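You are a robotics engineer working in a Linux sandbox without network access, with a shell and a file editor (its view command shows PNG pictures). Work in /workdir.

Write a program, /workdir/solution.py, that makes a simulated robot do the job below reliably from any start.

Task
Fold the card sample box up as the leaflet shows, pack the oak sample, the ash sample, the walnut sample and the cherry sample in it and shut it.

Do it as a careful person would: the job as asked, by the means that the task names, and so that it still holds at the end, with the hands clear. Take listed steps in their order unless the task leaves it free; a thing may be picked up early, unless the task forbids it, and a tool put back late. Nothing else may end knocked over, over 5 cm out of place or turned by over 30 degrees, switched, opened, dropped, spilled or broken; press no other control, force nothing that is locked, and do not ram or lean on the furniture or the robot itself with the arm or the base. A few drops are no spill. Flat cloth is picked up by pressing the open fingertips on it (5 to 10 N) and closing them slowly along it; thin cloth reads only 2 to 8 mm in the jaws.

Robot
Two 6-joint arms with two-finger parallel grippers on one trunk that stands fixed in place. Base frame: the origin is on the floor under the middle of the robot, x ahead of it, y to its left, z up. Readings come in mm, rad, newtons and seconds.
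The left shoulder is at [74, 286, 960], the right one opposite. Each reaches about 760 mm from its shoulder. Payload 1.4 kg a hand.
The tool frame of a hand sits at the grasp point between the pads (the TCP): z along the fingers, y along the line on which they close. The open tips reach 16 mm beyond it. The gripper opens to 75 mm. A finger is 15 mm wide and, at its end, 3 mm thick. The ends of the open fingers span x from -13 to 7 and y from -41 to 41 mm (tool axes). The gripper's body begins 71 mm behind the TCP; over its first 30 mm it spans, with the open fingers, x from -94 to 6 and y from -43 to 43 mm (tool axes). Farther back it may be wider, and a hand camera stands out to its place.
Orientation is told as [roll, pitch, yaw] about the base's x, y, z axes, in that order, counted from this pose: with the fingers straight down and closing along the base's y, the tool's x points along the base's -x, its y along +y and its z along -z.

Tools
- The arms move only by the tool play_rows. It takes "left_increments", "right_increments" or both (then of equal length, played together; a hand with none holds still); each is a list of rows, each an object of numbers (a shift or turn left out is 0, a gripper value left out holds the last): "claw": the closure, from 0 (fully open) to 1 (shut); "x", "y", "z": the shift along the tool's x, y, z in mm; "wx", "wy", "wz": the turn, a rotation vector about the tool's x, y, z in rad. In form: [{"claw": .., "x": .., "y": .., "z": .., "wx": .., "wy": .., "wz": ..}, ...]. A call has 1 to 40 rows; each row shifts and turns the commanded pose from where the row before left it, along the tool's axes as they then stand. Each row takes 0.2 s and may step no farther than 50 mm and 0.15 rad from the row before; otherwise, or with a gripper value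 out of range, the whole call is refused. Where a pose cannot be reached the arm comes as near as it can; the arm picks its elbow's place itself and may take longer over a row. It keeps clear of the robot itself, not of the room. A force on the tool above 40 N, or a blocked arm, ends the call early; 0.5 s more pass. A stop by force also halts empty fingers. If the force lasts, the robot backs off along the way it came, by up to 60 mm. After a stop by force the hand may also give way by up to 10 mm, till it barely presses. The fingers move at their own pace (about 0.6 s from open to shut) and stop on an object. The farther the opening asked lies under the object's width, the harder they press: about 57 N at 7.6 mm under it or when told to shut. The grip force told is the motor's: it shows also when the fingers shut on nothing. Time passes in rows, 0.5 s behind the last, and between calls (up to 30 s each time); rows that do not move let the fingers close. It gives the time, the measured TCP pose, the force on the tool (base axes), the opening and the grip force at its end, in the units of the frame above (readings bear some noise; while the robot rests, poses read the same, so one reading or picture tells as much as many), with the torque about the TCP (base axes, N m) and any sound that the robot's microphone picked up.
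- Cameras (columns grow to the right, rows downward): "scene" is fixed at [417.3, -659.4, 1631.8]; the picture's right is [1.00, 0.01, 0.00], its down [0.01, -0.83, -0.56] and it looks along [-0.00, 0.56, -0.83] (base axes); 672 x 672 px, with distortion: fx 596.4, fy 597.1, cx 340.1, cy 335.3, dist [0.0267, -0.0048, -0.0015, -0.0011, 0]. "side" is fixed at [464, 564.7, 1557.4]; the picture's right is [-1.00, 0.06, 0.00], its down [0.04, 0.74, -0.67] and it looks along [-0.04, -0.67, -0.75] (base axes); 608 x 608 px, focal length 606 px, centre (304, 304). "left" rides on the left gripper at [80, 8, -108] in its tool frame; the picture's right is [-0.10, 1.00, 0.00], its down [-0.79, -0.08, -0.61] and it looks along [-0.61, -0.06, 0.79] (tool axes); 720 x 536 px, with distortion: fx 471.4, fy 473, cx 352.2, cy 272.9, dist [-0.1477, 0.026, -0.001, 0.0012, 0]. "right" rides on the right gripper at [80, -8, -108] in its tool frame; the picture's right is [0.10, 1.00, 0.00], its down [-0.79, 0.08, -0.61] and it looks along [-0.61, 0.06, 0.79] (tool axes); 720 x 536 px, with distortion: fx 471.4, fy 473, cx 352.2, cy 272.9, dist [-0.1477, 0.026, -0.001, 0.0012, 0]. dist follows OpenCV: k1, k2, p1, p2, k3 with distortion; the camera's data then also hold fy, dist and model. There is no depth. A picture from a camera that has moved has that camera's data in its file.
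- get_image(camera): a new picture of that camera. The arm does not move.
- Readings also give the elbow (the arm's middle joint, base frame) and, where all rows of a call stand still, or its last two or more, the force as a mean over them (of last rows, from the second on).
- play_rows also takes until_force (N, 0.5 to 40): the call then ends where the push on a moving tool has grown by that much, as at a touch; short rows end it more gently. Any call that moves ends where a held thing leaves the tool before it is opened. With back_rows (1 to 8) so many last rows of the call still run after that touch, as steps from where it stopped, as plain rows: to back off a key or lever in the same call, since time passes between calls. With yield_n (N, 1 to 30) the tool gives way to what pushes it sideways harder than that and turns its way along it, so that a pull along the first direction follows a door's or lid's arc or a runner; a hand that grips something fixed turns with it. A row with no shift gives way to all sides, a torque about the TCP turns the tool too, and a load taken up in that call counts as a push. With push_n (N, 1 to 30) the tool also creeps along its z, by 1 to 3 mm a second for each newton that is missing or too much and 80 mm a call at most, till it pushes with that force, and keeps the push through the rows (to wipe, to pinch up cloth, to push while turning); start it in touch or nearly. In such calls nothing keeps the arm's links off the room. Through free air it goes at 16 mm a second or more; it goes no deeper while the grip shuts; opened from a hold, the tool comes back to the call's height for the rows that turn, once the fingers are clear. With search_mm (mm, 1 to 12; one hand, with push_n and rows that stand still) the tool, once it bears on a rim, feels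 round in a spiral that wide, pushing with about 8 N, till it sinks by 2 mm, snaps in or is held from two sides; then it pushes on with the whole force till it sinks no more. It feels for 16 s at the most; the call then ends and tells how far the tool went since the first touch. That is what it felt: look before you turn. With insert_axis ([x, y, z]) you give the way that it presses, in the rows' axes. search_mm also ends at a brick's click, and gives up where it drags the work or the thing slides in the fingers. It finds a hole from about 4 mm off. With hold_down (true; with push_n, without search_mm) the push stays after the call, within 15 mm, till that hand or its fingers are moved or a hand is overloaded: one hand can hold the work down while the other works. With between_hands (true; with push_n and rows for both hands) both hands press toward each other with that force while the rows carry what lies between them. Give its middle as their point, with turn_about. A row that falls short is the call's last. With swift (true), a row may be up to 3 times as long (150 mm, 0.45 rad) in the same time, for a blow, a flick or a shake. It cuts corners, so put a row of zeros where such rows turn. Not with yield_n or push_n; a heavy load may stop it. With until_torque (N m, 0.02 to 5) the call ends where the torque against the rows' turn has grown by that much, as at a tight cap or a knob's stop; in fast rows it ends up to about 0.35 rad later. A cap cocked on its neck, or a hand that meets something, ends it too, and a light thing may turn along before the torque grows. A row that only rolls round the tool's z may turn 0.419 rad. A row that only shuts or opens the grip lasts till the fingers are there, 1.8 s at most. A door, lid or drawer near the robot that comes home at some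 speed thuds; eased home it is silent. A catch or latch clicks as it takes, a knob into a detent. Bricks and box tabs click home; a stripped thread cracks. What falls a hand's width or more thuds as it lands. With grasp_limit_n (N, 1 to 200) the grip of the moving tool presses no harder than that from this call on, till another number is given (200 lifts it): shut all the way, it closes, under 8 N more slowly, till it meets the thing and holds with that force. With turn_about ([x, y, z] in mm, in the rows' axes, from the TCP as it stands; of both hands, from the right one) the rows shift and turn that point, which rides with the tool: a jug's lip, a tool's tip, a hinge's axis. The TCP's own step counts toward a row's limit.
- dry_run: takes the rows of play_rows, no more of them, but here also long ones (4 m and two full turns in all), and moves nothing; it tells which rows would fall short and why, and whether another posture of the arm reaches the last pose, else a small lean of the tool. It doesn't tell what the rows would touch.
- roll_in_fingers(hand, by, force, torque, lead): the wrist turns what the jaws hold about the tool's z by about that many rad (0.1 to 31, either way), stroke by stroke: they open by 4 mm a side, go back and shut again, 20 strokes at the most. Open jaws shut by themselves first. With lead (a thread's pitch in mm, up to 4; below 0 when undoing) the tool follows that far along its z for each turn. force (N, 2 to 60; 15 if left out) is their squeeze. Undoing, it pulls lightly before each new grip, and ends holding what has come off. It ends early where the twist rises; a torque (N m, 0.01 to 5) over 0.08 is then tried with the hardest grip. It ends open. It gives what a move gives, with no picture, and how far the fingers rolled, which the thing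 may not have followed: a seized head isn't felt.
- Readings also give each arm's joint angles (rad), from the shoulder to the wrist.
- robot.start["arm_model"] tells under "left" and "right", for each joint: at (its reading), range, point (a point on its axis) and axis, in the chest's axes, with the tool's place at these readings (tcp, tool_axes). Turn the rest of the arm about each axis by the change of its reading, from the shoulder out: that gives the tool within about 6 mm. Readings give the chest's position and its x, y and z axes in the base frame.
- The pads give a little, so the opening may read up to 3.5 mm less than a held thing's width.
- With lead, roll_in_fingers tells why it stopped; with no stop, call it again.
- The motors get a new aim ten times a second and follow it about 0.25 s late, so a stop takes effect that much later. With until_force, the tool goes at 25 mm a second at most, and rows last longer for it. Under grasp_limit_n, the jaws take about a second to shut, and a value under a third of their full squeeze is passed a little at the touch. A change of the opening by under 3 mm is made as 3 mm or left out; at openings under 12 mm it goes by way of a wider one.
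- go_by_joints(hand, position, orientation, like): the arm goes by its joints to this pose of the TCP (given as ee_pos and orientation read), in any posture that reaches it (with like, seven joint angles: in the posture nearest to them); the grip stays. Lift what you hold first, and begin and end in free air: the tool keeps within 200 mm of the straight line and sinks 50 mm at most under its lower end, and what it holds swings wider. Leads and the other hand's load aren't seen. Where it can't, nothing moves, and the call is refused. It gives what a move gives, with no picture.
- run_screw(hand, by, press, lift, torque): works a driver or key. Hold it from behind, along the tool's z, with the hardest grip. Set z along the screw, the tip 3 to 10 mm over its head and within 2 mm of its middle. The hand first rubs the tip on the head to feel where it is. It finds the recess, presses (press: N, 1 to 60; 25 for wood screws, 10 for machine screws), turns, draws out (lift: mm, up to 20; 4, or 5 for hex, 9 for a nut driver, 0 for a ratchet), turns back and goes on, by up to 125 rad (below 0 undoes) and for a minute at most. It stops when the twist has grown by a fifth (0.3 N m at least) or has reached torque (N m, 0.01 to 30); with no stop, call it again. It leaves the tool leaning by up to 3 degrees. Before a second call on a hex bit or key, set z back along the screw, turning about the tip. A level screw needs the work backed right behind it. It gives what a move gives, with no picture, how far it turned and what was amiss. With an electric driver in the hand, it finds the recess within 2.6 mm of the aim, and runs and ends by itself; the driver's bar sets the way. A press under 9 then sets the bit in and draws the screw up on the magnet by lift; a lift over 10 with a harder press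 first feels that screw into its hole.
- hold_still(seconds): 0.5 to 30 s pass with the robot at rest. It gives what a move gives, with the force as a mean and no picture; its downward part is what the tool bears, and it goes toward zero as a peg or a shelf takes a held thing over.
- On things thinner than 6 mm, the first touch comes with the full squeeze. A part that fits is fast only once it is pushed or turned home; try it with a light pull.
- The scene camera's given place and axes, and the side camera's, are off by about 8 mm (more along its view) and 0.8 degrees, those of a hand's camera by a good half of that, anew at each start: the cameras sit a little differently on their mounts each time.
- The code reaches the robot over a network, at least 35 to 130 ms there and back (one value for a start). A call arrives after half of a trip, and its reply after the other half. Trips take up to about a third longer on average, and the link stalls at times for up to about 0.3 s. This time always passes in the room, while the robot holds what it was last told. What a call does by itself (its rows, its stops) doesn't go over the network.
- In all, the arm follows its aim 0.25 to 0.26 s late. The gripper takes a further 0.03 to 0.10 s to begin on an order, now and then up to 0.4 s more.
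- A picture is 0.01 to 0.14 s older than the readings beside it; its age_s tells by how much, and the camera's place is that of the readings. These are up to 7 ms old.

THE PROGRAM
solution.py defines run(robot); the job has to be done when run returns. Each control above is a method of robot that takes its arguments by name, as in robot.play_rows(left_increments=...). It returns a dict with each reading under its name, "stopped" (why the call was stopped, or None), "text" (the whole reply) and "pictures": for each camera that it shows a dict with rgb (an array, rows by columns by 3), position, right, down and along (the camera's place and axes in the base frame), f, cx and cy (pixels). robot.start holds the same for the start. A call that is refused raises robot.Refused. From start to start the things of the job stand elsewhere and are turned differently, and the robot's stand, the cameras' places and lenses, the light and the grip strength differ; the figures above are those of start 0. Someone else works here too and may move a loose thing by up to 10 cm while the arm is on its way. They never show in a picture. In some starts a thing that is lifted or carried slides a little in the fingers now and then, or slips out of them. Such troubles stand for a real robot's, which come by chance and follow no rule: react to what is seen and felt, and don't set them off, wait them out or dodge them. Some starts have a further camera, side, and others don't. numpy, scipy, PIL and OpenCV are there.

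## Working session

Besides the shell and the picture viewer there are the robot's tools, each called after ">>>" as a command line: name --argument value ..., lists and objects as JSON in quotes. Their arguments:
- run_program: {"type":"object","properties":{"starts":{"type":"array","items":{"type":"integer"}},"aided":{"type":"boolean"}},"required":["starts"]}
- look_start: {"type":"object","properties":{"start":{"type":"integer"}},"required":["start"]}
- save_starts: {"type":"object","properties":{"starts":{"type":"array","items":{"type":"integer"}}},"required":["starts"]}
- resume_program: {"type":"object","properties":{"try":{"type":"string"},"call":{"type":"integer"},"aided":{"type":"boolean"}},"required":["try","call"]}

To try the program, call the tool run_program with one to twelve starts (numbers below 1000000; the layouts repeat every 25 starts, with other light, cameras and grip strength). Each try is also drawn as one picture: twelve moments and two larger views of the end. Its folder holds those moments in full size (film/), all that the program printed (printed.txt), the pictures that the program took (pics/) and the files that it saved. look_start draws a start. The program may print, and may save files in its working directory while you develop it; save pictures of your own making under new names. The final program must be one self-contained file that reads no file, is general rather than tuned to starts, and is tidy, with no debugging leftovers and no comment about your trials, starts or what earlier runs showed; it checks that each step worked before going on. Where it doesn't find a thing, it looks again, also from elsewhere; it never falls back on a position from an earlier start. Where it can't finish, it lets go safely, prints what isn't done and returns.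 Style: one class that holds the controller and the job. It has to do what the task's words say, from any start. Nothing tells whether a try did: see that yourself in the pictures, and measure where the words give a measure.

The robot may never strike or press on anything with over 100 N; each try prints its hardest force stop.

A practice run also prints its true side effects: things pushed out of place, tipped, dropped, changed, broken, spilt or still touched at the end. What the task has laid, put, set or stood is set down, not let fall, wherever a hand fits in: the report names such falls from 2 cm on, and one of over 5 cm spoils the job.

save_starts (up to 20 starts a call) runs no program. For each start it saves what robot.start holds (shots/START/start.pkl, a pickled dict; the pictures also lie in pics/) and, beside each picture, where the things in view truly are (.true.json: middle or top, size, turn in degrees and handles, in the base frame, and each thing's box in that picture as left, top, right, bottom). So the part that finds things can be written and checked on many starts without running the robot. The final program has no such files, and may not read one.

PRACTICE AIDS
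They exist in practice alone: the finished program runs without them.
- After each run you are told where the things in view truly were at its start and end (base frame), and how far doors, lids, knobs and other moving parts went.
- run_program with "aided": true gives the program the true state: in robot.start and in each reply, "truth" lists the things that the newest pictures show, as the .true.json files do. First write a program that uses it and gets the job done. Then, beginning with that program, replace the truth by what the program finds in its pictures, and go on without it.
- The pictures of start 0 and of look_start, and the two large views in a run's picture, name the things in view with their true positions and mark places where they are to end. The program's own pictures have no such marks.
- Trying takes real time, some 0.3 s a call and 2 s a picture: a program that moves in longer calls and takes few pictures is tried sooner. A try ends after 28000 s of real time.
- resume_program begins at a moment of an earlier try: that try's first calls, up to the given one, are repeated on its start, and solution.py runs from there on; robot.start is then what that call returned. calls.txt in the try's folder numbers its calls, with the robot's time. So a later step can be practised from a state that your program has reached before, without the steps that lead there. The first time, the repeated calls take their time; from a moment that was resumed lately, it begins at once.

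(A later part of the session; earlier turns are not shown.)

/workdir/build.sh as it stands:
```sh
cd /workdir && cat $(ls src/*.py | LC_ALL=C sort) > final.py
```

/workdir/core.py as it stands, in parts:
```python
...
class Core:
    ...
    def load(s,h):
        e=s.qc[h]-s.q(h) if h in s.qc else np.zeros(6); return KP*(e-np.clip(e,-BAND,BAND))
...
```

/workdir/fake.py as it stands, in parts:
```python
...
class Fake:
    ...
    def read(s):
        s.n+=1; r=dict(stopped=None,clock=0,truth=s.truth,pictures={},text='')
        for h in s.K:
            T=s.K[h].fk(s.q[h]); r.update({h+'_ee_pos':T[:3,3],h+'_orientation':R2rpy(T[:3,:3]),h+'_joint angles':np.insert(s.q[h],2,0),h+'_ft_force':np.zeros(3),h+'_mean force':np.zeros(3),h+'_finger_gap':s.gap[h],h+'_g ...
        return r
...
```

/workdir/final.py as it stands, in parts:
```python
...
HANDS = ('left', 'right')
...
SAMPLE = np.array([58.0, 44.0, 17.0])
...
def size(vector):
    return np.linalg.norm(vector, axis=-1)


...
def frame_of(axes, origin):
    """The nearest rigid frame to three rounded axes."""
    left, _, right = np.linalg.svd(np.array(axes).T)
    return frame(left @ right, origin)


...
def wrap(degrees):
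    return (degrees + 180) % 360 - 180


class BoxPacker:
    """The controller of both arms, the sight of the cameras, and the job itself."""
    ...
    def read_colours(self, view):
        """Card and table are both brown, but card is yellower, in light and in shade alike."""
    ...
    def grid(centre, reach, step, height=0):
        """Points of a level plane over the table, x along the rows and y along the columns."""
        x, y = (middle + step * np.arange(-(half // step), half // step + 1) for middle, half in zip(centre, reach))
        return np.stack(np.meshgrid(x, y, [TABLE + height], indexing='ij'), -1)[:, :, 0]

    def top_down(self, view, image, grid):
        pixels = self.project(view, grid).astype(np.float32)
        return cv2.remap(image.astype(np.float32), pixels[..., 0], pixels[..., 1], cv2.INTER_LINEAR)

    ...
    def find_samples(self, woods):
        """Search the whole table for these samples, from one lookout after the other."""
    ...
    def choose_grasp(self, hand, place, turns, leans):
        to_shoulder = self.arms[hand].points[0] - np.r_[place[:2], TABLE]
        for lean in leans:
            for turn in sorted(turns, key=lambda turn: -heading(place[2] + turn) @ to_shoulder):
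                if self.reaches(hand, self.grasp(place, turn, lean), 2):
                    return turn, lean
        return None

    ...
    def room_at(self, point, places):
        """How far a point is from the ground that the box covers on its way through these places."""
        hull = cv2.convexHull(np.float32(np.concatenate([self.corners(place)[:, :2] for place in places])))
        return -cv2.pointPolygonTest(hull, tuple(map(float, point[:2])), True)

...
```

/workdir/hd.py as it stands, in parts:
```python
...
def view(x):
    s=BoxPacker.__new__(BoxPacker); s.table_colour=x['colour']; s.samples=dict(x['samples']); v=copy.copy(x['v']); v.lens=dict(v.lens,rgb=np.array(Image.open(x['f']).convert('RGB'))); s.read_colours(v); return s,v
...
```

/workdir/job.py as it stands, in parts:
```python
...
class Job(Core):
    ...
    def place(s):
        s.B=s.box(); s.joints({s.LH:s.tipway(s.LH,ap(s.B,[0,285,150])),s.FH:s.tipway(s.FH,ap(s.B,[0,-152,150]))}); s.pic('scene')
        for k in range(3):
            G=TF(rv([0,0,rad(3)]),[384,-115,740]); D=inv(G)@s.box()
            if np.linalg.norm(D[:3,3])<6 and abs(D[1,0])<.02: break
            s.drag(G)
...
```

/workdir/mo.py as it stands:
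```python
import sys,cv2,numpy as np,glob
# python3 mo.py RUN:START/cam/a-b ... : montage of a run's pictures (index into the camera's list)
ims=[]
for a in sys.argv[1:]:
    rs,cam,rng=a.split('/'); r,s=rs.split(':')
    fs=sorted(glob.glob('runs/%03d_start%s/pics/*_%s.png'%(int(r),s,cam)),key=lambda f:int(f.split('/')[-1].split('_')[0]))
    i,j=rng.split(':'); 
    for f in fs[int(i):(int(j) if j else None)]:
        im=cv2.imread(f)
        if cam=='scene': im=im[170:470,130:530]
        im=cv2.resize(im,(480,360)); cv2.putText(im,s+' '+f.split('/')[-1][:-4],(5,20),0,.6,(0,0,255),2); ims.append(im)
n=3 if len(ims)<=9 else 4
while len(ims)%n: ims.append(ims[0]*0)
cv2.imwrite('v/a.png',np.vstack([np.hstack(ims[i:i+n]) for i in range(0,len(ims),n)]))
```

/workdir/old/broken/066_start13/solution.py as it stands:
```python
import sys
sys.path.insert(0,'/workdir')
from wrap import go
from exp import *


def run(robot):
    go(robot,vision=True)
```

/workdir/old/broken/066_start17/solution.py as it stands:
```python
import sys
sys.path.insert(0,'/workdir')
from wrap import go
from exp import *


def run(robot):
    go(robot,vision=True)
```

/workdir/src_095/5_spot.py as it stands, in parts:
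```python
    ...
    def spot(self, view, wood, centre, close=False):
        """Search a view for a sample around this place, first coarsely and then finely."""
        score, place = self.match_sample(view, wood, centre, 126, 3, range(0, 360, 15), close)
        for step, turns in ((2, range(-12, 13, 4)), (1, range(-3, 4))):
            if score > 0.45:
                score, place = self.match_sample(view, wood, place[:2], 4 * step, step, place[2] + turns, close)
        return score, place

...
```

>>> run_program --starts '[817,842,802,805,818]'

```text
start 817: the program ran to its end; ended at 2178 s after 1336 calls; force stops 0; side effects: none; picture: runs/105_start817/film.png
truly, at the start (base frame, mm): card sample box middle [445.0, -144.0, 741.0], turned 20.0 degrees; oak sample middle [361.0, -535.0, 748.0], turned -30.0 degrees; card sample box inside top [445.0, -143.0, 743.0], turned 20.0 degrees; ash sample middle [480.0, -516.0, 748.0], turned -2.0 degrees; walnut sample middle [485.0, 396.0, 748.0], turned -68.0 degrees; cherry sample middle [433.0, 237.0, 748.0], turned 118.0 degrees; card sample box left front ear middle [372.0, -280.0, 741.0], turned to -0.0 degrees (shut 90.0, open 0.0); card sample box left side middle [337.0, -184.0, 741.0], turned to 0.0 degrees (shut 90.0, open 0.0); card sample box left back ear middle [302.0, -90.0, 741.0], turned to 0.0 degrees (shut 90.0, open 0.0); card sample box front wall middle [480.0, -239.0, 741.0], turned to -0.0 degrees (shut 90.0, open 0.0); card sample box wall top middle [489.0, -265.0, 741.0], turned to -0.0 degrees (shut 90.0, open 0.0); card sample box inner wall middle [499.0, -290.0, 741.0], turned to 0.0 degrees (shut 90.0, open 0.0); card sample box back wall middle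 [410.0, -50.0, 741.0], turned to -0.0 degrees (shut 90.0, open 0.0); card sample box left lid wing middle [277.0, 6.0, 741.0], turned to 0.0 degrees (shut 90.0, open 0.0); card sample box right front ear middle [589.0, -201.0, 741.0], turned to -0.0 degrees (shut 90.0, open 0.0); card sample box right side middle [554.0, -105.0, 741.0], turned to 0.0 degrees (shut 90.0, open 0.0)
truly, at the end (base frame, mm): card sample box middle [400.0, -109.0, 741.0], turned 5.0 degrees; card sample box wall top middle [406.0, -182.0, 790.0], turned to 87.9 degrees (shut 90.0, open 0.0); card sample box front wall middle [406.0, -185.0, 766.0], turned to 89.4 degrees (shut 90.0, open 0.0); card sample box inner wall middle [406.0, -178.0, 766.0], turned to 91.2 degrees (shut 90.0, open 0.0); card sample box lid middle [399.0, -102.0, 786.0], turned to 95.1 degrees (shut 90.0, open 0.0); card sample box left side middle [309.0, -116.0, 766.0], turned to 89.7 degrees (shut 90.0, open 0.0); card sample box left lid wing middle [314.0, -111.0, 768.0], turned to 93.2 degrees (shut 90.0, open 0.0); card sample box back wall middle [393.0, -31.0, 766.0], turned to 87.5 degrees (shut 90.0, open 0.0); card sample box right side middle [491.0, -101.0, 766.0], turned to 89.7 degrees (shut 90.0, open 0.0); sample box leaflet middle [717.0, -194.0, 873.0], turned -91.0 degrees
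truly, parts that move: card sample box left front ear turns from 90 (shut) to 0 (open) degrees: -0 at the start, -67.6 to 159.5 on the way, 89.6 at the end; card sample box left side turns from 90 (shut) to 0 (open) degrees: 0 at the start, 0 to 158.6 on the way, 89.7 at the end; card sample box left back ear turns from 90 (shut) to 0 (open) degrees: 0 at the start, -67.6 to 162 on the way, 89.4 at the end; card sample box front wall turns from 90 (shut) to 0 (open) degrees: -0 at the start, -0.1 to 90.6 on the way, 89.4 at the end; card sample box wall top turns from 90 (shut) to 0 (open) degrees: -0 at the start, -0.6 to 89.3 on the way, 87.9 at the end; card sample box inner wall turns from 90 (shut) to 0 (open) degrees: 0 at the start, 0 to 127 on the way, 91.2 at the end; card sample box back wall turns from 90 (shut) to 0 (open) degrees: -0 at the start, -9.6 to 90.5 on the way, 87.5 at the end; card sample box left lid wing turns from 90 (shut) to 0 (open) degrees: 0 at the start, 0 to 171.4 on the way, 93.2 at the end
The box is folded, packed and shut.

start 842: the program ran to its end; ended at 2132 s after 1282 calls; force stops 0; side effects: none; picture: runs/105_start842/film.png
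truly, at the start (base frame, mm): card sample box middle [445.0, -144.0, 741.0], turned 20.0 degrees; oak sample middle [361.0, -535.0, 748.0], turned -30.0 degrees; card sample box inside top [445.0, -143.0, 743.0], turned 20.0 degrees; ash sample middle [480.0, -516.0, 748.0], turned -2.0 degrees; walnut sample middle [485.0, 396.0, 748.0], turned -68.0 degrees; cherry sample middle [433.0, 237.0, 748.0], turned 118.0 degrees; card sample box left front ear middle [372.0, -280.0, 741.0], turned to -0.0 degrees (shut 90.0, open 0.0); card sample box left side middle [337.0, -184.0, 741.0], turned to 0.0 degrees (shut 90.0, open 0.0); card sample box front wall middle [480.0, -239.0, 741.0], turned to -0.0 degrees (shut 90.0, open 0.0); card sample box wall top middle [489.0, -265.0, 741.0], turned to -0.0 degrees (shut 90.0, open 0.0); card sample box inner wall middle [499.0, -290.0, 741.0], turned to 0.0 degrees (shut 90.0, open 0.0); card sample box left back ear middle [302.0, -90.0, 741.0], turned to 0.0 degrees (shut 90.0, open 0.0); card sample box back wall middle [410.0, -50.0, 741.0], turned to -0.0 degrees (shut 90.0, open 0.0); card sample box right front ear middle [589.0, -201.0, 741.0], turned to -0.0 degrees (shut 90.0, open 0.0); card sample box right side middle [554.0, -105.0, 741.0], turned to 0.0 degrees (shut 90.0, open 0.0); card sample box left lid wing middle [277.0, 6.0, 741.0], turned to 0.0 degrees (shut 90.0, open 0.0)
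truly, at the end (base frame, mm): card sample box middle [397.0, -115.0, 741.0], turned 4.0 degrees; card sample box wall top middle [403.0, -189.0, 790.0], turned to 89.7 degrees (shut 90.0, open 0.0); card sample box front wall middle [403.0, -192.0, 766.0], turned to 89.4 degrees (shut 90.0, open 0.0); card sample box inner wall middle [402.0, -185.0, 766.0], turned to 89.4 degrees (shut 90.0, open 0.0); card sample box lid middle [397.0, -108.0, 786.0], turned to 95.1 degrees (shut 90.0, open 0.0); card sample box left side middle [306.0, -122.0, 766.0], turned to 89.7 degrees (shut 90.0, open 0.0); card sample box left lid wing middle [311.0, -117.0, 768.0], turned to 93.7 degrees (shut 90.0, open 0.0); card sample box right lid wing middle [482.0, -104.0, 768.0], turned to 95.8 degrees (shut 90.0, open 0.0); card sample box right side middle [489.0, -109.0, 766.0], turned to 89.7 degrees (shut 90.0, open 0.0); card sample box back wall middle [392.0, -38.0, 766.0], turned to 87.6 degrees (shut 90.0, open 0.0); sample box leaflet middle [717.0, -194.0, 873.0], turned -91.0 degrees
truly, parts that move: card sample box left front ear turns from 90 (shut) to 0 (open) degrees: -0 at the start, -29 to 160 on the way, 89.6 at the end; card sample box left side turns from 90 (shut) to 0 (open) degrees: 0 at the start, 0 to 147.3 on the way, 89.7 at the end; card sample box front wall turns from 90 (shut) to 0 (open) degrees: -0 at the start, -0.1 to 90.7 on the way, 89.4 at the end; card sample box wall top turns from 90 (shut) to 0 (open) degrees: -0 at the start, -0.5 to 90.8 on the way, 89.7 at the end; card sample box inner wall turns from 90 (shut) to 0 (open) degrees: 0 at the start, 0 to 127.4 on the way, 89.4 at the end; card sample box left back ear turns from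 90 (shut) to 0 (open) degrees: 0 at the start, -29 to 156 on the way, 89.5 at the end; card sample box back wall turns from 90 (shut) to 0 (open) degrees: -0 at the start, -0 to 90.5 on the way, 87.6 at the end; card sample box right front ear turns from 90 (shut) to 0 (open) degrees: -0 at the start, -16.7 to 164.5 on the way, 89.6 at the end
Stopped while packing the oak sample: the oak sample is not in the jaws
The box is folded, packed and shut.

start 802: the program ran to its end; ended at 2319 s after 1385 calls; force stops 0; side effects: none; picture: runs/105_start802/film.png
truly, at the start (base frame, mm): card sample box middle [457.0, -10.0, 741.0], turned 10.0 degrees; oak sample middle [637.0, -256.0, 748.0], turned 111.0 degrees; card sample box inside top [457.0, -8.0, 743.0], turned 10.0 degrees; ash sample middle [428.0, -258.0, 748.0], turned 161.0 degrees; walnut sample middle [479.0, 378.0, 748.0], turned 49.0 degrees; cherry sample middle [378.0, 437.0, 748.0], turned 38.0 degrees; card sample box left front ear middle [362.0, -131.0, 741.0], turned to -0.0 degrees (shut 90.0, open 0.0); card sample box left side middle [344.0, -30.0, 741.0], turned to 0.0 degrees (shut 90.0, open 0.0); card sample box left lid wing middle [319.0, 168.0, 741.0], turned to 0.0 degrees (shut 90.0, open 0.0); card sample box left back ear middle [326.0, 68.0, 741.0], turned to 0.0 degrees (shut 90.0, open 0.0); card sample box front wall middle [475.0, -109.0, 741.0], turned to -0.0 degrees (shut 90.0, open 0.0); card sample box wall top middle [480.0, -136.0, 741.0], turned to -0.0 degrees (shut 90.0, open 0.0); card sample box lid middle [423.0, 183.0, 741.0], turned to 0.0 degrees (shut 90.0, open 0.0); card sample box inner wall middle [485.0, -163.0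, 741.0], turned to 0.0 degrees (shut 90.0, open 0.0); card sample box back wall middle [440.0, 89.0, 741.0], turned to -0.0 degrees (shut 90.0, open 0.0); card sample box lid flap middle [407.0, 273.0, 741.0], turned to 0.0 degrees (shut 90.0, open 0.0)
truly, at the end (base frame, mm): card sample box middle [395.0, -106.0, 741.0], turned 4.0 degrees; card sample box wall top middle [400.0, -179.0, 790.0], turned to 87.7 degrees (shut 90.0, open 0.0); card sample box front wall middle [400.0, -182.0, 766.0], turned to 89.4 degrees (shut 90.0, open 0.0); card sample box inner wall middle [400.0, -175.0, 766.0], turned to 91.5 degrees (shut 90.0, open 0.0); card sample box left front ear middle [338.0, -183.0, 766.0], turned to 89.6 degrees (shut 90.0, open 0.0); card sample box lid middle [395.0, -99.0, 786.0], turned to 95.1 degrees (shut 90.0, open 0.0); card sample box left side middle [304.0, -112.0, 766.0], turned to 89.7 degrees (shut 90.0, open 0.0); card sample box left lid wing middle [310.0, -106.0, 768.0], turned to 96.4 degrees (shut 90.0, open 0.0); card sample box back wall middle [390.0, -28.0, 766.0], turned to 87.6 degrees (shut 90.0, open 0.0); card sample box right side middle [487.0, -99.0, 766.0], turned to 89.7 degrees (shut 90.0, open 0.0)
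truly, parts that move: card sample box left front ear turns from 90 (shut) to 0 (open) degrees: -0 at the start, -28 to 166.5 on the way, 89.6 at the end; card sample box left side turns from 90 (shut) to 0 (open) degrees: 0 at the start, 0 to 147 on the way, 89.7 at the end; card sample box left lid wing turns from 90 (shut) to 0 (open) degrees: 0 at the start, 0 to 170.7 on the way, 96.4 at the end; card sample box left back ear turns from 90 (shut) to 0 (open) degrees: 0 at the start, -28 to 156.6 on the way, 89.4 at the end; card sample box front wall turns from 90 (shut) to 0 (open) degrees: -0 at the start, -0.1 to 90.6 on the way, 89.4 at the end; card sample box wall top turns from 90 (shut) to 0 (open) degrees: -0 at the start, -0.4 to 88.8 on the way, 87.7 at the end; card sample box lid turns from 90 (shut) to 0 (open) degrees: 0 at the start, -2.6 to 95.1 on the way, 95.1 at the end; card sample box inner wall turns from 90 (shut) to 0 (open) degrees: 0 at the start, 0 to 127.8 on the way, 91.5 at the end
The box is folded, packed and shut.

start 805: the program ran to its end; ended at 2281 s after 1365 calls; force stops 0; side effects: none; picture: runs/105_start805/film.png
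truly, at the start (base frame, mm): card sample box middle [461.0, -126.0, 741.0], turned -27.0 degrees; oak sample middle [586.0, -474.0, 748.0], turned 112.0 degrees; card sample box inside top [462.0, -125.0, 743.0], turned -27.0 degrees; ash sample middle [533.0, -375.0, 748.0], turned 38.0 degrees; walnut sample middle [405.0, 203.0, 748.0], turned 171.0 degrees; cherry sample middle [630.0, 284.0, 748.0], turned -57.0 degrees; card sample box left front ear middle [312.0, -166.0, 741.0], turned to -0.0 degrees (shut 90.0, open 0.0); card sample box wall top middle [404.0, -241.0, 741.0], turned to -0.0 degrees (shut 90.0, open 0.0); card sample box inner wall middle [392.0, -265.0, 741.0], turned to 0.0 degrees (shut 90.0, open 0.0); card sample box front wall middle [416.0, -216.0, 741.0], turned to -0.0 degrees (shut 90.0, open 0.0); card sample box left back ear middle [403.0, 15.0, 741.0], turned to 0.0 degrees (shut 90.0, open 0.0); card sample box left side middle [358.0, -74.0, 741.0], turned to 0.0 degrees (shut 90.0, open 0.0); card sample box left lid wing middle [457.0, 99.0, 741.0], turned to 0.0 degrees (shut 90.0, open 0.0); card sample box right front ear middle [518.0, -270.0, 741.0], turned to -0.0 degrees (shut 90.0, open 0.0); card sample box right side middle [565.0, -178.0, 741.0], turned to 0.0 degrees (shut 90.0, open 0.0); card sample box back wall middle [507.0, -36.0, 741.0], turned to -0.0 degrees (shut 90.0, open 0.0)
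truly, at the end (base frame, mm): card sample box middle [391.0, -105.0, 741.0], turned 5.0 degrees; card sample box wall top middle [397.0, -178.0, 790.0], turned to 87.5 degrees (shut 90.0, open 0.0); card sample box front wall middle [398.0, -181.0, 766.0], turned to 89.4 degrees (shut 90.0, open 0.0); card sample box left front ear middle [335.0, -183.0, 766.0], turned to 89.6 degrees (shut 90.0, open 0.0); card sample box inner wall middle [397.0, -174.0, 766.0], turned to 91.6 degrees (shut 90.0, open 0.0); card sample box lid middle [391.0, -98.0, 786.0], turned to 95.1 degrees (shut 90.0, open 0.0); card sample box left side middle [300.0, -112.0, 766.0], turned to 89.7 degrees (shut 90.0, open 0.0); card sample box left lid wing middle [306.0, -107.0, 768.0], turned to 96.0 degrees (shut 90.0, open 0.0); card sample box back wall middle [385.0, -27.0, 766.0], turned to 87.5 degrees (shut 90.0, open 0.0); card sample box right lid wing middle [477.0, -92.0, 768.0], turned to 92.9 degrees (shut 90.0, open 0.0); card sample box right side middle [482.0, -97.0, 766.0], turned to 89.7 degrees (shut 90.0, open 0.0)
truly, parts that move: card sample box left front ear turns from 90 (shut) to 0 (open) degrees: -0 at the start, -31.9 to 162 on the way, 89.6 at the end; card sample box wall top turns from 90 (shut) to 0 (open) degrees: -0 at the start, -0.4 to 89.8 on the way, 87.5 at the end; card sample box inner wall turns from 90 (shut) to 0 (open) degrees: 0 at the start, 0 to 127.4 on the way, 91.6 at the end; card sample box front wall turns from 90 (shut) to 0 (open) degrees: -0 at the start, -0.1 to 90.6 on the way, 89.4 at the end; card sample box left back ear turns from 90 (shut) to 0 (open) degrees: 0 at the start, -31.9 to 157.8 on the way, 89.4 at the end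; card sample box left side turns from 90 (shut) to 0 (open) degrees: 0 at the start, 0 to 148.1 on the way, 89.7 at the end; card sample box left lid wing turns from 90 (shut) to 0 (open) degrees: 0 at the start, 0 to 172 on the way, 96 at the end; card sample box right front ear turns from 90 (shut) to 0 (open) degrees: -0 at the start, -17.1 to 163.2 on the way, 89.6 at the end
The box is folded, packed and shut.

start 818: the program ran to its end; ended at 466 s after 278 calls; force stops 0; side effects: none; picture: runs/105_start818/film.png
truly, at the start (base frame, mm): card sample box middle [508.0, 30.0, 741.0], turned 168.0 degrees; oak sample middle [356.0, -604.0, 748.0], turned -120.0 degrees; card sample box inside top [508.0, 28.0, 743.0], turned 168.0 degrees; ash sample middle [402.0, -481.0, 748.0], turned 2.0 degrees; walnut sample middle [313.0, -42.0, 748.0], turned -169.0 degrees; cherry sample middle [676.0, 231.0, 748.0], turned 70.0 degrees; card sample box right lid wing middle [364.0, -143.0, 741.0], turned to 0.0 degrees (shut 90.0, open 0.0); card sample box lid flap middle [448.0, -251.0, 741.0], turned to 0.0 degrees (shut 90.0, open 0.0); card sample box lid middle [467.0, -162.0, 741.0], turned to 0.0 degrees (shut 90.0, open 0.0); card sample box right back ear middle [374.0, -44.0, 741.0], turned to 0.0 degrees (shut 90.0, open 0.0); card sample box back wall middle [487.0, -69.0, 741.0], turned to -0.0 degrees (shut 90.0, open 0.0); card sample box left lid wing middle [570.0, -187.0, 741.0], turned to 0.0 degrees (shut 90.0, open 0.0); card sample box right side middle [395.0, 54.0, 741.0], turned to 0.0 degrees (shut 90.0, open 0.0); card sample box left back ear middle [600.0, -92.0, 741.0], turned to 0.0 degrees (shut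 90.0, open 0.0); card sample box right front ear middle [416.0, 154.0, 741.0], turned to -0.0 degrees (shut 90.0, open 0.0); card sample box inner wall middle [540.0, 182.0, 741.0], turned to 0.0 degrees (shut 90.0, open 0.0)
truly, at the end (base frame, mm): card sample box middle [508.0, 30.0, 741.0], turned 168.0 degrees; oak sample middle [356.0, -604.0, 748.0], turned -120.0 degrees; card sample box inside top [508.0, 28.0, 743.0], turned 168.0 degrees; ash sample middle [402.0, -481.0, 748.0], turned 2.0 degrees; walnut sample middle [297.0, -107.0, 748.0], turned -169.0 degrees; cherry sample middle [676.0, 231.0, 748.0], turned 70.0 degrees; card sample box lid flap middle [448.0, -251.0, 741.0], turned to 0.0 degrees (shut 90.0, open 0.0); card sample box right lid wing middle [364.0, -143.0, 741.0], turned to 0.0 degrees (shut 90.0, open 0.0); card sample box right front ear middle [416.0, 154.0, 741.0], turned to -0.0 degrees (shut 90.0, open 0.0); card sample box lid middle [467.0, -162.0, 741.0], turned to 0.0 degrees (shut 90.0, open 0.0); card sample box inner wall middle [540.0, 182.0, 741.0], turned to 0.0 degrees (shut 90.0, open 0.0); card sample box wall top middle [535.0, 155.0, 741.0], turned to -0.0 degrees (shut 90.0, open 0.0); card sample box left lid wing middle [570.0, -187.0, 741.0], turned to 0.0 degrees (shut 90.0, open 0.0)
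truly, parts that move: card sample box right lid wing turns from 90 (shut) to 0 (open) degrees: 0 at the start, 0 to 0 on the way, 0 at the end; card sample box lid flap turns from 90 (shut) to 0 (open) degrees: 0 at the start, 0 to 0 on the way, 0 at the end; card sample box lid turns from 90 (shut) to 0 (open) degrees: 0 at the start, 0 to 0 on the way, 0 at the end; card sample box right back ear turns from 90 (shut) to 0 (open) degrees: 0 at the start, 0 to 0 on the way, 0 at the end; card sample box back wall turns from 90 (shut) to 0 (open) degrees: -0 at the start, -0 to -0 on the way, -0 at the end; card sample box left lid wing turns from 90 (shut) to 0 (open) degrees: 0 at the start, 0 to 0 on the way, 0 at the end; card sample box right side turns from 90 (shut) to 0 (open) degrees: 0 at the start, 0 to 0 on the way, 0 at the end; card sample box left back ear turns from 90 (shut) to 0 (open) degrees: 0 at the start, 0 to 0 on the way, 0 at the end
Stopped while moving the walnut sample out of the way: the walnut sample is out of reach
Stopped while moving the walnut sample out of the way: the walnut sample is out of reach
Stopped while moving the walnut sample out of the way: the walnut sample is out of reach
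Stopped while moving the walnut sample out of the way: the walnut sample is out of reach
Not finished: gave up while moving the walnut sample out of the way (4 tries did not do it); this and the later steps are not done.
```

```bash
cd /workdir; cmp solution.py final_105.py; cat src/7_samples.py; grep -n "def reaches" -A12 final.py
```

```text
    # ------------------------------------------------------------------ handling the samples

    @staticmethod
    def grasp(place, turn, lean, height=0, gap=None, back=0):
        """The jaws around a sample, the camera side `turn` from its label, the fingers leaning away from that."""
        side = heading(place[2] + turn)
        point = np.r_[place[:2], TABLE + 3.5 + 6 * sin(lean) + height]
        along = -UP * cos(lean) - side * sin(lean)
        return Way(tool_pose(point - back * along, along, side), gap)

    def choose_grasp(self, hand, place, turns, leans):
        to_shoulder = self.arms[hand].points[0] - np.r_[place[:2], TABLE]
        for lean in leans:
            for turn in sorted(turns, key=lambda turn: -heading(place[2] + turn) @ to_shoulder):
                if self.reaches(hand, self.grasp(place, turn, lean), 2):
                    return turn, lean
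        return None

    def hover(self, hand, wood, turns, leans):
        """Come down over a sample, following it until it lies where it is expected; give the grasp, if one reaches."""
        for _ in range(5):
            grasp = self.choose_grasp(hand, self.samples[wood], turns, leans)
            if grasp is None:
                break
            self.travel(hand, self.grasp(self.samples[wood], *grasp, 28, 75, 55))
            if self.still_there(hand, wood, (20, 15)):
                self.move({hand: self.grasp(self.samples[wood], *grasp, 28, 75)})
                if self.still_there(hand, wood, (7, 8)):
                    return grasp
        return None

    def still_there(self, hand, wood, tolerance):
        """Look for a sample with this hand; tell whether it lies within (mm, degrees) of where it was."""
        expected = self.samples[wood]
        score, place = self.spot(self.photo(hand), wood, expected[:2], True)
        if score < 0.71:
            self.find_samples([wood])
            return False
        self.samples[wood] = place
        return size(place[:2] - expected[:2]) < tolerance[0] and abs(wrap(place[2] - expected[2])) < tolerance[1]

    def transfer(self, hand, wood, grasp, goal, floor=0):
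        """Take a sample and set it down with the camera side as `goal` says."""
        place, (turn, lean) = self.samples[wood], grasp
        width, goal = SAMPLE[0 if turn % 180 else 1], goal - (0, 0, turn)

        def grips():
            return abs(self.read_gap(hand) - width) < 6

        self.servo({hand: self.grasp(place, *grasp, 28, 75)}, settle=2)
        self.servo({hand: self.grasp(place, *grasp, 0, 75)}, step=14, limit=6)
        self.move({hand: [self.grasp(place, *grasp, 0, 0)] * 6}, grasp_limit_n=200)
        self.way_back[hand] = self.grasp(place, *grasp)
        if grips():
            self.move({hand: self.grasp(place, *grasp, 35)}, step=12)
        if grips():
            self.travel(hand, self.grasp(goal, *grasp, floor + 28))
            self.servo({hand: self.grasp(goal, *grasp, floor + 24)})
        if not grips():
            raise RuntimeError(f'the {wood} sample is not in the jaws')
        self.servo({hand: self.grasp(goal, *grasp, floor)}, step=8, settle=1)
        gap = width + (6 if floor else 16)
        del self.way_back[hand]
        self.move({hand: [self.grasp(goal, *grasp, floor, gap)] * 3 + [self.grasp(goal, *grasp, 75, gap)]})
        self.samples[wood] = np.r_[goal[:2], wrap(goal[2])]

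    def room_at(self, point, places):
        """How far a point is from the ground that the box covers on its way through these places."""
        hull = cv2.convexHull(np.float32(np.concatenate([self.corners(place)[:, :2] for place in places])))
        return -cv2.pointPolygonTest(hull, tuple(map(float, point[:2])), True)

    def sweep(self):
        return [self.toward_home(part) for part in (0, 0.5, 1)] + [self.bench]

    def set_aside(self, hand, wood):
        """Move a sample to a free spot near this hand's shoulder, clear of the box and of its working place."""
        grasp = self.hover(hand, wood, (0, 90, 180, 270), range(6, 43, 6))
        if grasp is None:
            raise RuntimeError(f'the {wood} sample is out of reach')
        shoulder, sweep, leans = self.arms[hand].points[0], self.sweep(), (grasp[1], SLOTS[hand == self.rear][1])
        others = np.array([place[:2] for other, place in self.samples.items() if other != wood])
        middle = np.array([420, 1.3 * shoulder[1]])
        spots = self.grid(middle, (90, 120), 15)[..., :2].reshape(-1, 2)
        for spot in sorted(spots, key=lambda spot: size(spot - middle)):
            goal = np.r_[spot, np.degrees(np.arctan2(*(shoulder[:2] - spot)[::-1]))]
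            if (spot[0] > self.table_edge + 55 and size(others - spot).min() > 100 and self.room_at(spot, sweep) > 75
                    and all(self.reaches(hand, self.grasp(goal, 0, lean), 2) for lean in leans)):
                self.transfer(hand, wood, grasp, goal)
                return
        raise RuntimeError(f'there is no free spot for the {wood} sample')

    def hand_for(self, wood):
        """Each hand sees to the two samples on its own side."""
        return 'left' if sorted(self.samples, key=lambda other: self.samples[other][1]).index(wood) > 1 else 'right'

    def make_room(self, wood):
        hand = self.hand_for(wood)

        def clear():
            place = self.samples[wood]
            return self.room_at(place, self.sweep()) > 45 and self.room_at(place, [self.home, self.bench]) > 65

        def check():
            self.find_samples([wood])

        self.step(f'moving the {wood} sample out of the way', clear, lambda _: self.set_aside(hand, wood), check)

    def peer(self, u):
        """A picture of the slots at this u, taken from the front, where neither lid nor fingers hide them."""
        self.travel(self.front, self.stance(u + 13, -120, *WATCH[0][2:], gap=75))
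        return self.photo(self.front)

    def pack(self, hand, wood, u):
        """Set a sample on the floor of the box, its long side across, in this hand's half."""
        (v, lean), other = SLOTS[hand == self.rear], self.front if hand == self.rear else self.rear

        def slot():
            return np.r_[carry(self.box_frame(), (u, v, 0))[:2], self.place[2] + 90 * self.mirror]

        def put_in(_):
            self.travel(other, self.lookout(other, *LOOKOUTS[0]))
            grasp = self.hover(hand, wood, (0, 180), [lean])
            if grasp is None:
                self.set_aside(hand, wood)
            else:
                self.transfer(hand, wood, grasp, slot(), CARD)

        def check():
            self.look()
            if self.label_area(self.peer(u), u, v) > 0.3:
                self.packed.add(wood)
            else:
                self.find_samples([wood])

        self.step(f'packing the {wood} sample', lambda: wood in self.packed, put_in, check, tries=6)
390:    def reaches(self, hand, way, slack=3):
391-        """Whether the hand can take this pose, with its camera and wrist clear of trunk and table."""
392-        for point, radius in ((CAMERA, 20), (WRIST, 62)):
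393-            x, _, z = carry(way.pose, point)
394-            if size(np.maximum(np.subtract((x, z), TRUNK_PLATE), 0)) < radius + 42 or z < TABLE + radius + 4:
395-                return False
396-        try:
397-            self.solve(hand, way, slack=slack)
398-        except RuntimeError:
399-            return False
400-        return True
401-
402-    def resync(self, hand):
```

```bash
cd /workdir; cat > r13.py <<'E'
import glob
from wrap import *
f=sorted(glob.glob('runs/*_start518/ck_*.pkl'))
f=[x for x in f if x.startswith('runs/100')][0]; o=pickle.load(open(f,'rb')); s=BoxPacker.__new__(BoxPacker); s.__dict__.update(o); print(f,s.place,s.home,s.table_edge)
for p in ((297,-107),(313,-42),(300,-80)):
    print(p,[(h,s.choose_grasp(h,np.array([*p,101.]),(0,90,180,270),range(6,43,6)),s.choose_grasp(h,np.array([*p,101.]),(0,90,180,270),(0,48,54,60))) for h in HANDS],round(s.room_at(p,[s.place])))
E
python3 r13.py; ls -l --time-style=full-iso runs/105_start802/solution.py; stat -c %z runs/105_start802/film.png; grep -n "def finish" -B28 -A22 final.py | grep -n -i "make_room\|pack\|hand_for"
```

```text
runs/100_start518/ck_0044.pkl [508.7  30.2 258.1] [420. 115. -93.] 261.0
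(297, -107) [('left', (0, 6), (0, 0)), ('right', (90, 6), (90, 0))] 47
(313, -42) [('left', (0, 6), (0, 0)), ('right', (90, 6), (90, 0))] 39
(300, -80) [('left', (0, 6), (0, 0)), ('right', (90, 6), (90, 0))] 47
-rw-r--r-- 1 agent agent 96582 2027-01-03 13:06:08.804982878 +0000 runs/105_start802/solution.py
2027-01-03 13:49:21.004922152 +0000
9:1762-            self.make_room(wood)
23:1776-        hands = {wood: self.hand_for(wood) for wood in WOODS}
26:1779-                self.pack(hand, wood, u)
40:1793-            print('The box is folded, packed and shut.')
44:1797-    BoxPacker(robot).finish()
```

```bash
cd /workdir; python3 mo.py 105:817/right/-2: 105:842/right/-2: 105:802/right/-2: 105:805/right/-2: 104:841/left/-2: 104:801/right/-2: 104:803/right/-2: 104:808/left/-2: 104:811/right/-2:; python3 -c "
import cv2; im=cv2.imread('v/a.png'); cv2.imwrite('v/b.png',cv2.resize(im,None,fx=.7,fy=.7,interpolation=cv2.INTER_AREA))"
```

```text
(no output)
```

View /workdir/v/b.png

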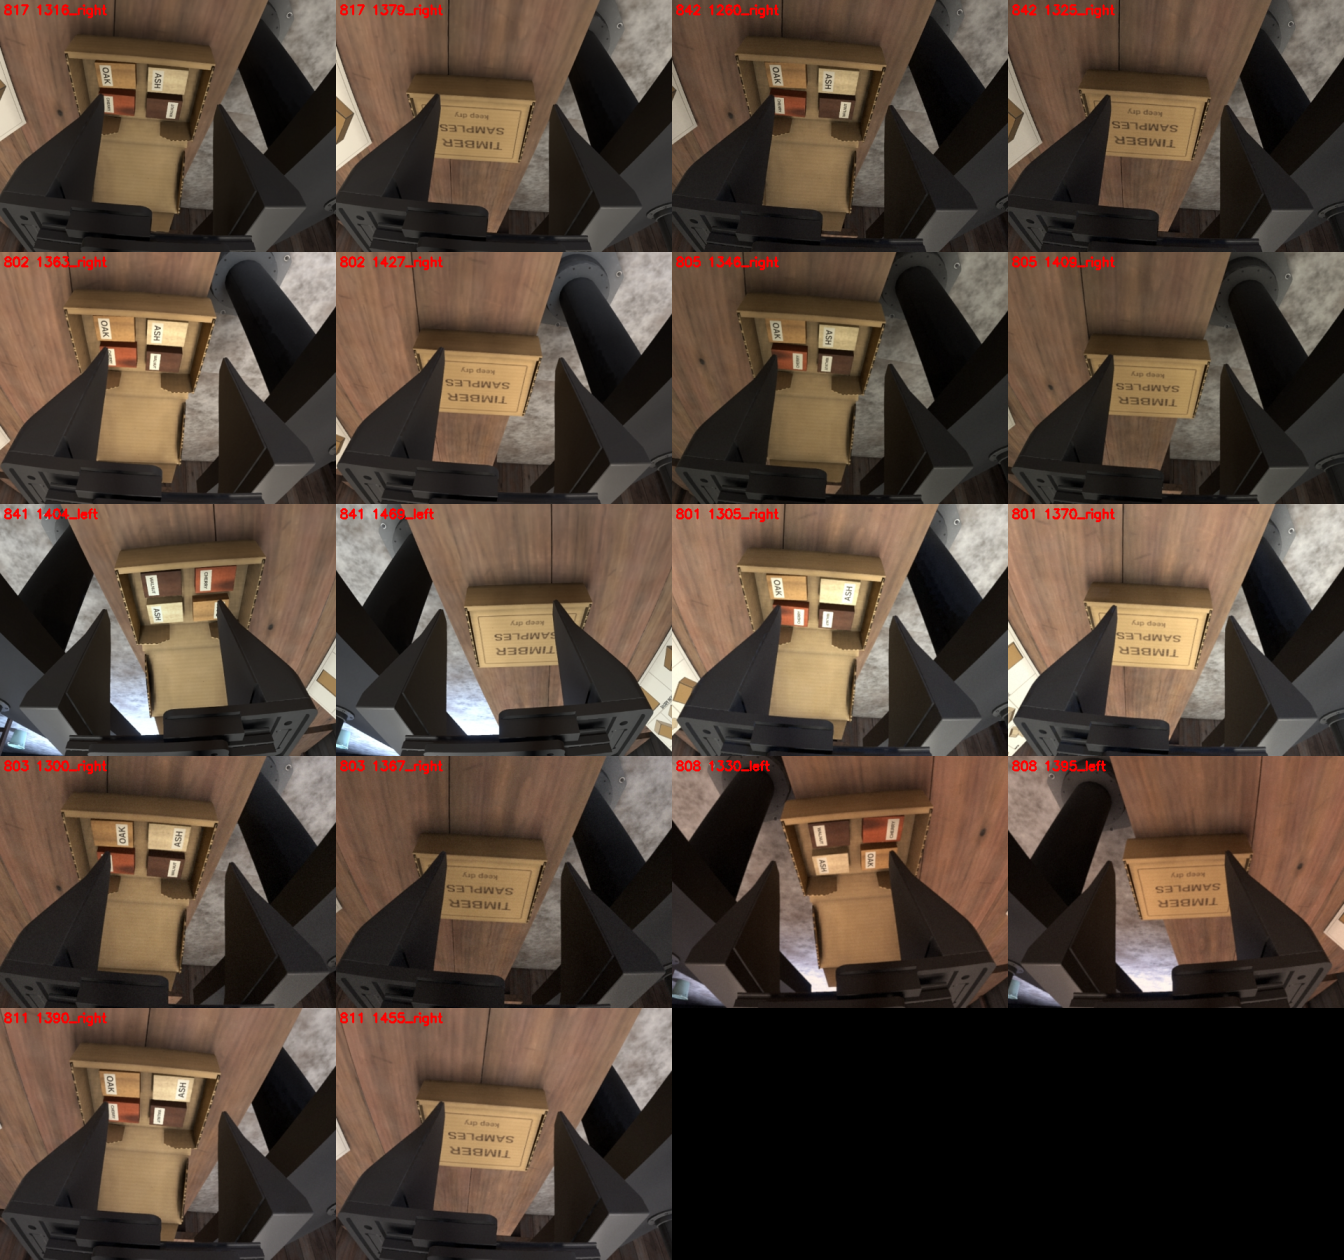

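```bash
cd /workdir; cat src/5_spot.py; cat >> r13.py <<'E'
import json
D='runs/105_start818/pics/'; s.table_colour={}
N=sorted(int(f.split('/')[-1].split('_')[0]) for f in glob.glob(D+'*_left.png'))
def V(n,c='left'):
    f=f'{D}{n:03d}_{c}'; L=json.load(open(f+'.json')); L['rgb']=cv2.imread(f+'.png')[...,::-1].copy()
    v=SimpleNamespace(camera=c,lens=L); v.pose=v.told=frame_of([L['right'],L['down'],L['along']],L['position']); s.read_colours(v); return v
V(N[1]); ims=[]
for n in N:
    P=json.load(open(f'{D}{n:03d}_left.json'))['position']
    if P[2]<960 and P[0]<360 and P[1]<80 and len(ims)<6:
        v=V(n); sc,p=s.spot(v,'walnut',np.array([297,-107.]),True); print(n,P,round(sc,2),p); ims.append(cv2.resize(v.lens['rgb'][...,::-1],(540,402)))
while len(ims)<6: ims.append(ims[0]*0)
cv2.imwrite('v/a.png',np.vstack([np.hstack(ims[:3]),np.hstack(ims[3:])]))
E
python3 r13.py | tail -6
```

```text
    # ------------------------------------------------------------------ seeing the samples

    def match_sample(self, view, wood, centre, reach, step, headings, close):
        """Match a drawing of a sample to a view; give the best score and place (x, y, heading of its label)."""
        weights = CLOSE_WEIGHTS if close else COLOUR_WEIGHTS
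        picture = self.top_down(view, view.colour, self.grid(centre, [reach + 42] * 2, step, SAMPLE[2]))
        cells, places = self.grid((0, 0), (42, 42), step)[..., :2], self.grid(centre, (reach, reach), step)
        slant = (view.pose[:2, 3] - centre) * SAMPLE[2] / (view.pose[2, 3] - TABLE)
        tint = cv2.medianBlur(picture, 5)[42 // step:-(42 // step), 42 // step:-(42 // step)]
        alike = (abs(tint - WOODS[wood]) < (0.08, 0.16, 0.9)).all(-1) | close
        for other, place in self.samples.items():
            alike &= (other == wood) | (size(places[..., :2] - place[:2]) > 35)
        best = (-1, None)
        for angle in headings:
            axes = np.array([heading(angle)[:2], heading(angle + 90)[:2]]).T

            def patch(middle, sides):
                depth = (np.divide(sides, 2) - abs((cells - middle) @ axes)).min(-1, keepdims=True)
                return np.clip(depth / max(step, 2) + 0.5, 0, 1)

            face, label = patch(0, SAMPLE[:2]), patch(LABEL[0] * axes[:, 0], LABEL[1:])
            block = np.max([face, patch(slant / 2, SAMPLE[:2]), patch(slant, SAMPLE[:2])], 0)
            drawing = (block - label) * WOODS[wood] + label * LABEL_COLOUR + (block - face) * (0, 0, -0.5)
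            score = cv2.matchTemplate(picture * weights, np.float32(drawing * weights), cv2.TM_CCOEFF_NORMED) * alike
            cell = np.unravel_index(score.argmax(), score.shape)
            if score[cell] > best[0]:
                best = score[cell], np.r_[places[cell][:2], angle]
        return best

    def spot(self, view, wood, centre, close=False):
        """Search a view for a sample around this place, first coarsely and then finely."""
        score, place = self.match_sample(view, wood, centre, 126, 3, range(0, 360, 15), close)
        for step, turns in ((2, range(-12, 13, 4)), (1, range(-3, 4))):
            if score > 0.45:
                score, place = self.match_sample(view, wood, place[:2], 4 * step, step, place[2] + turns, close)
        return score, place

    def label_area(self, view, u, v):
        """How much of a sample's label shows in this slot: it is whiter than the bare floor in the box's middle."""
        def colours(centre, reach, height):
            points = carry(self.box_frame(), self.grid(centre, reach, 1, height - TABLE))
            return self.top_down(view, view.colour, points).reshape(-1, 3)

        floor = np.median(colours((0, v), (3, 14), CARD), 0)
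        _, warmth, light = (colours((u, v), (34, 20), CARD + SAMPLE[2]) - floor).T
        return ((warmth < -0.17) & (light > -0.3)).sum() / (LABEL[1] * LABEL[2])
63 [305.9, 52.2, 940.2] 0.9 [313. -48.  98.]
65 [306.0, 47.3, 885.6] 0.77 [ 296. -108.   99.]
67 [290.3, -1.1, 941.0] 0.76 [ 297. -114.   99.]
69 [286.5, -16.4, 886.1] 0.73 [ 298. -115.  100.]
79 [286.0, -12.5, 941.9] 0.77 [ 298. -114.  100.]
81 [287.4, -18.3, 887.7] 0.73 [ 297. -115.  100.]
```

View /workdir/v/a.png

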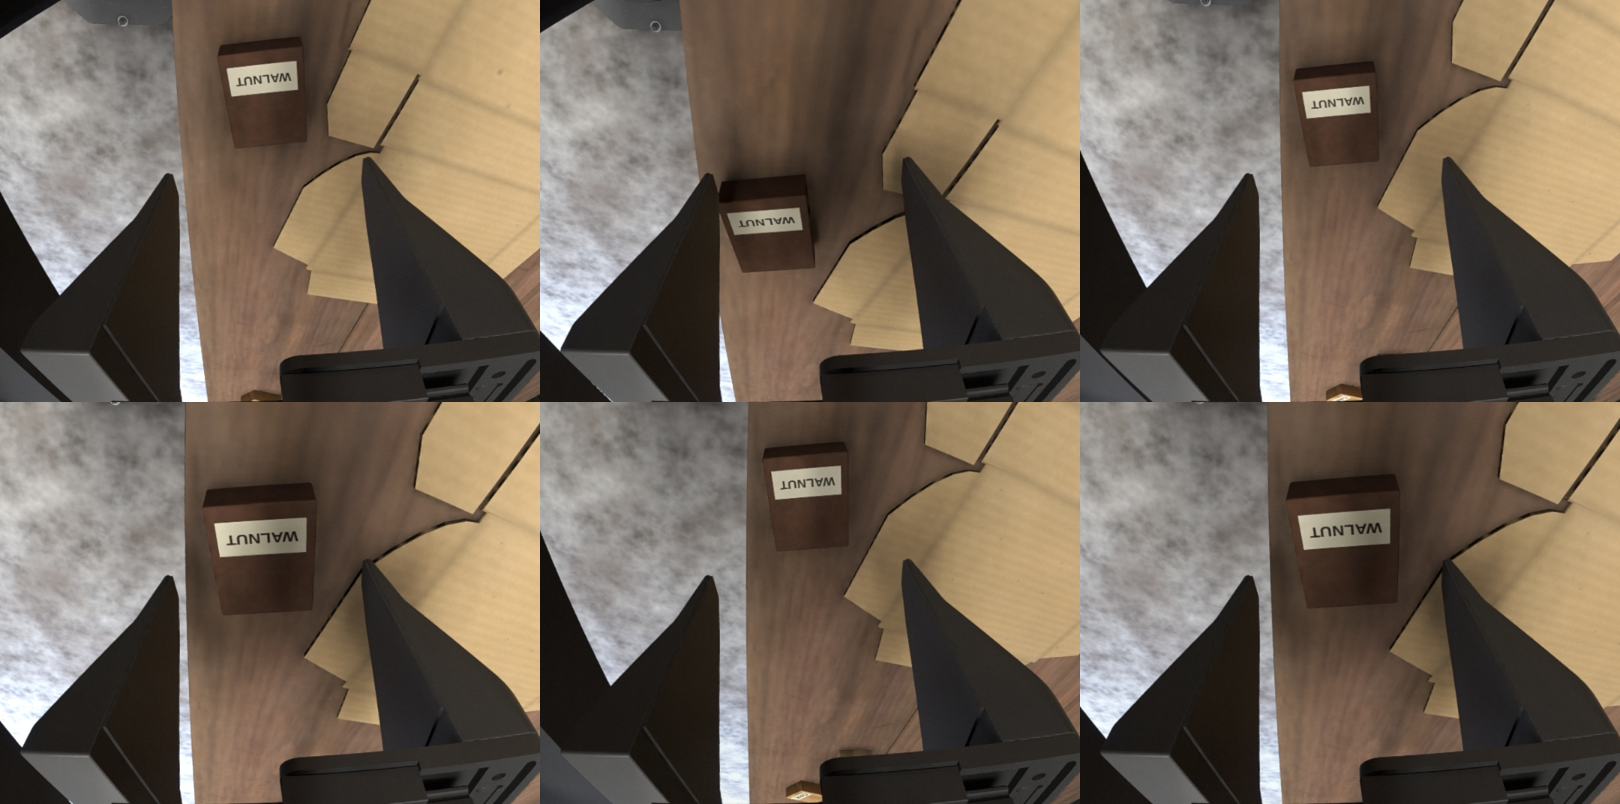

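```bash
cd /workdir; python3 - <<'E'
def rep(p,a,b):
    s=open(p).read(); assert s.count(a)==1,a; open(p,'w').write(s.replace(a,b))
rep('src/5_spot.py',"""        picture = self.top_down(view, view.colour, self.grid(centre, [reach + 42] * 2, step, SAMPLE[2]))
""","""        ground = self.grid(centre, [reach + 42] * 2, step, SAMPLE[2])
        picture = self.top_down(view, view.colour, ground)
        picture[ground[..., 0] < self.table_edge] = 0
""")
rep('src/7_samples.py',"""        if score < 0.71:
            self.find_samples([wood])
            return False
        self.samples[wood] = place
        return size(place[:2] - expected[:2]) < tolerance[0] and abs(wrap(place[2] - expected[2])) < tolerance[1]
""","""        there = (score > 0.6 and size(place[:2] - expected[:2]) < tolerance[0]
                 and abs(wrap(place[2] - expected[2])) < tolerance[1])
        if there or score > 0.71:
            self.samples[wood] = place
        else:
            self.find_samples([wood])
        return there
""")
E
sh build.sh; cp final.py final_106.py; awk 'length>120' final.py | wc -l; python3 r13.py | tail -6; sed -n '/def finish/,$p' final.py | head -24; sed -n '1758,1776p' final.py
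```

```text
0
63 [305.9, 52.2, 940.2] 0.9 [313. -48.  98.]
65 [306.0, 47.3, 885.6] 0.81 [ 295. -108.   98.]
67 [290.3, -1.1, 941.0] 0.89 [ 296. -114.   98.]
69 [286.5, -16.4, 886.1] 0.84 [ 297. -115.   99.]
79 [286.0, -12.5, 941.9] 0.88 [ 297. -114.   99.]
81 [287.4, -18.3, 887.7] 0.84 [ 296. -115.   98.]
    def finish(self):
        """Do the job; where it cannot be done, let go and say so."""
        try:
            self.work()
        except self.troubles as trouble:
            print(f'Not finished: gave up while {self.doing} ({trouble}); this and the later steps are not done.')
            try:
                self.back_off()
            except self.troubles as further:
                print(f'The hands could not be lifted clear: {further}')
        else:
            print('The box is folded, packed and shut.')


def run(robot):
    BoxPacker(robot).finish()
                      lambda attempt: self.fold_wing(sign, min(167 + 2 * attempt, 173)), 6)
        self.bend('folding the flap', ['flap'], 48, lambda attempt: self.fold_flap(110 + 8 * attempt))
        self.fold_back_wall()

    def clear_table(self):
        self.doing = 'looking for the samples'
        self.find_samples(WOODS)
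        for wood in WOODS:
            self.make_room(wood)

    def work(self):
        self.survey()
        self.clear_table()
        self.bring_home((10, 15, 4))
        self.doing = 'measuring the blank at its working place'
        self.sight_blank(9, 0)
        self.clear_table()
        self.crease('near side')
        self.crease('near wing', 9)
```

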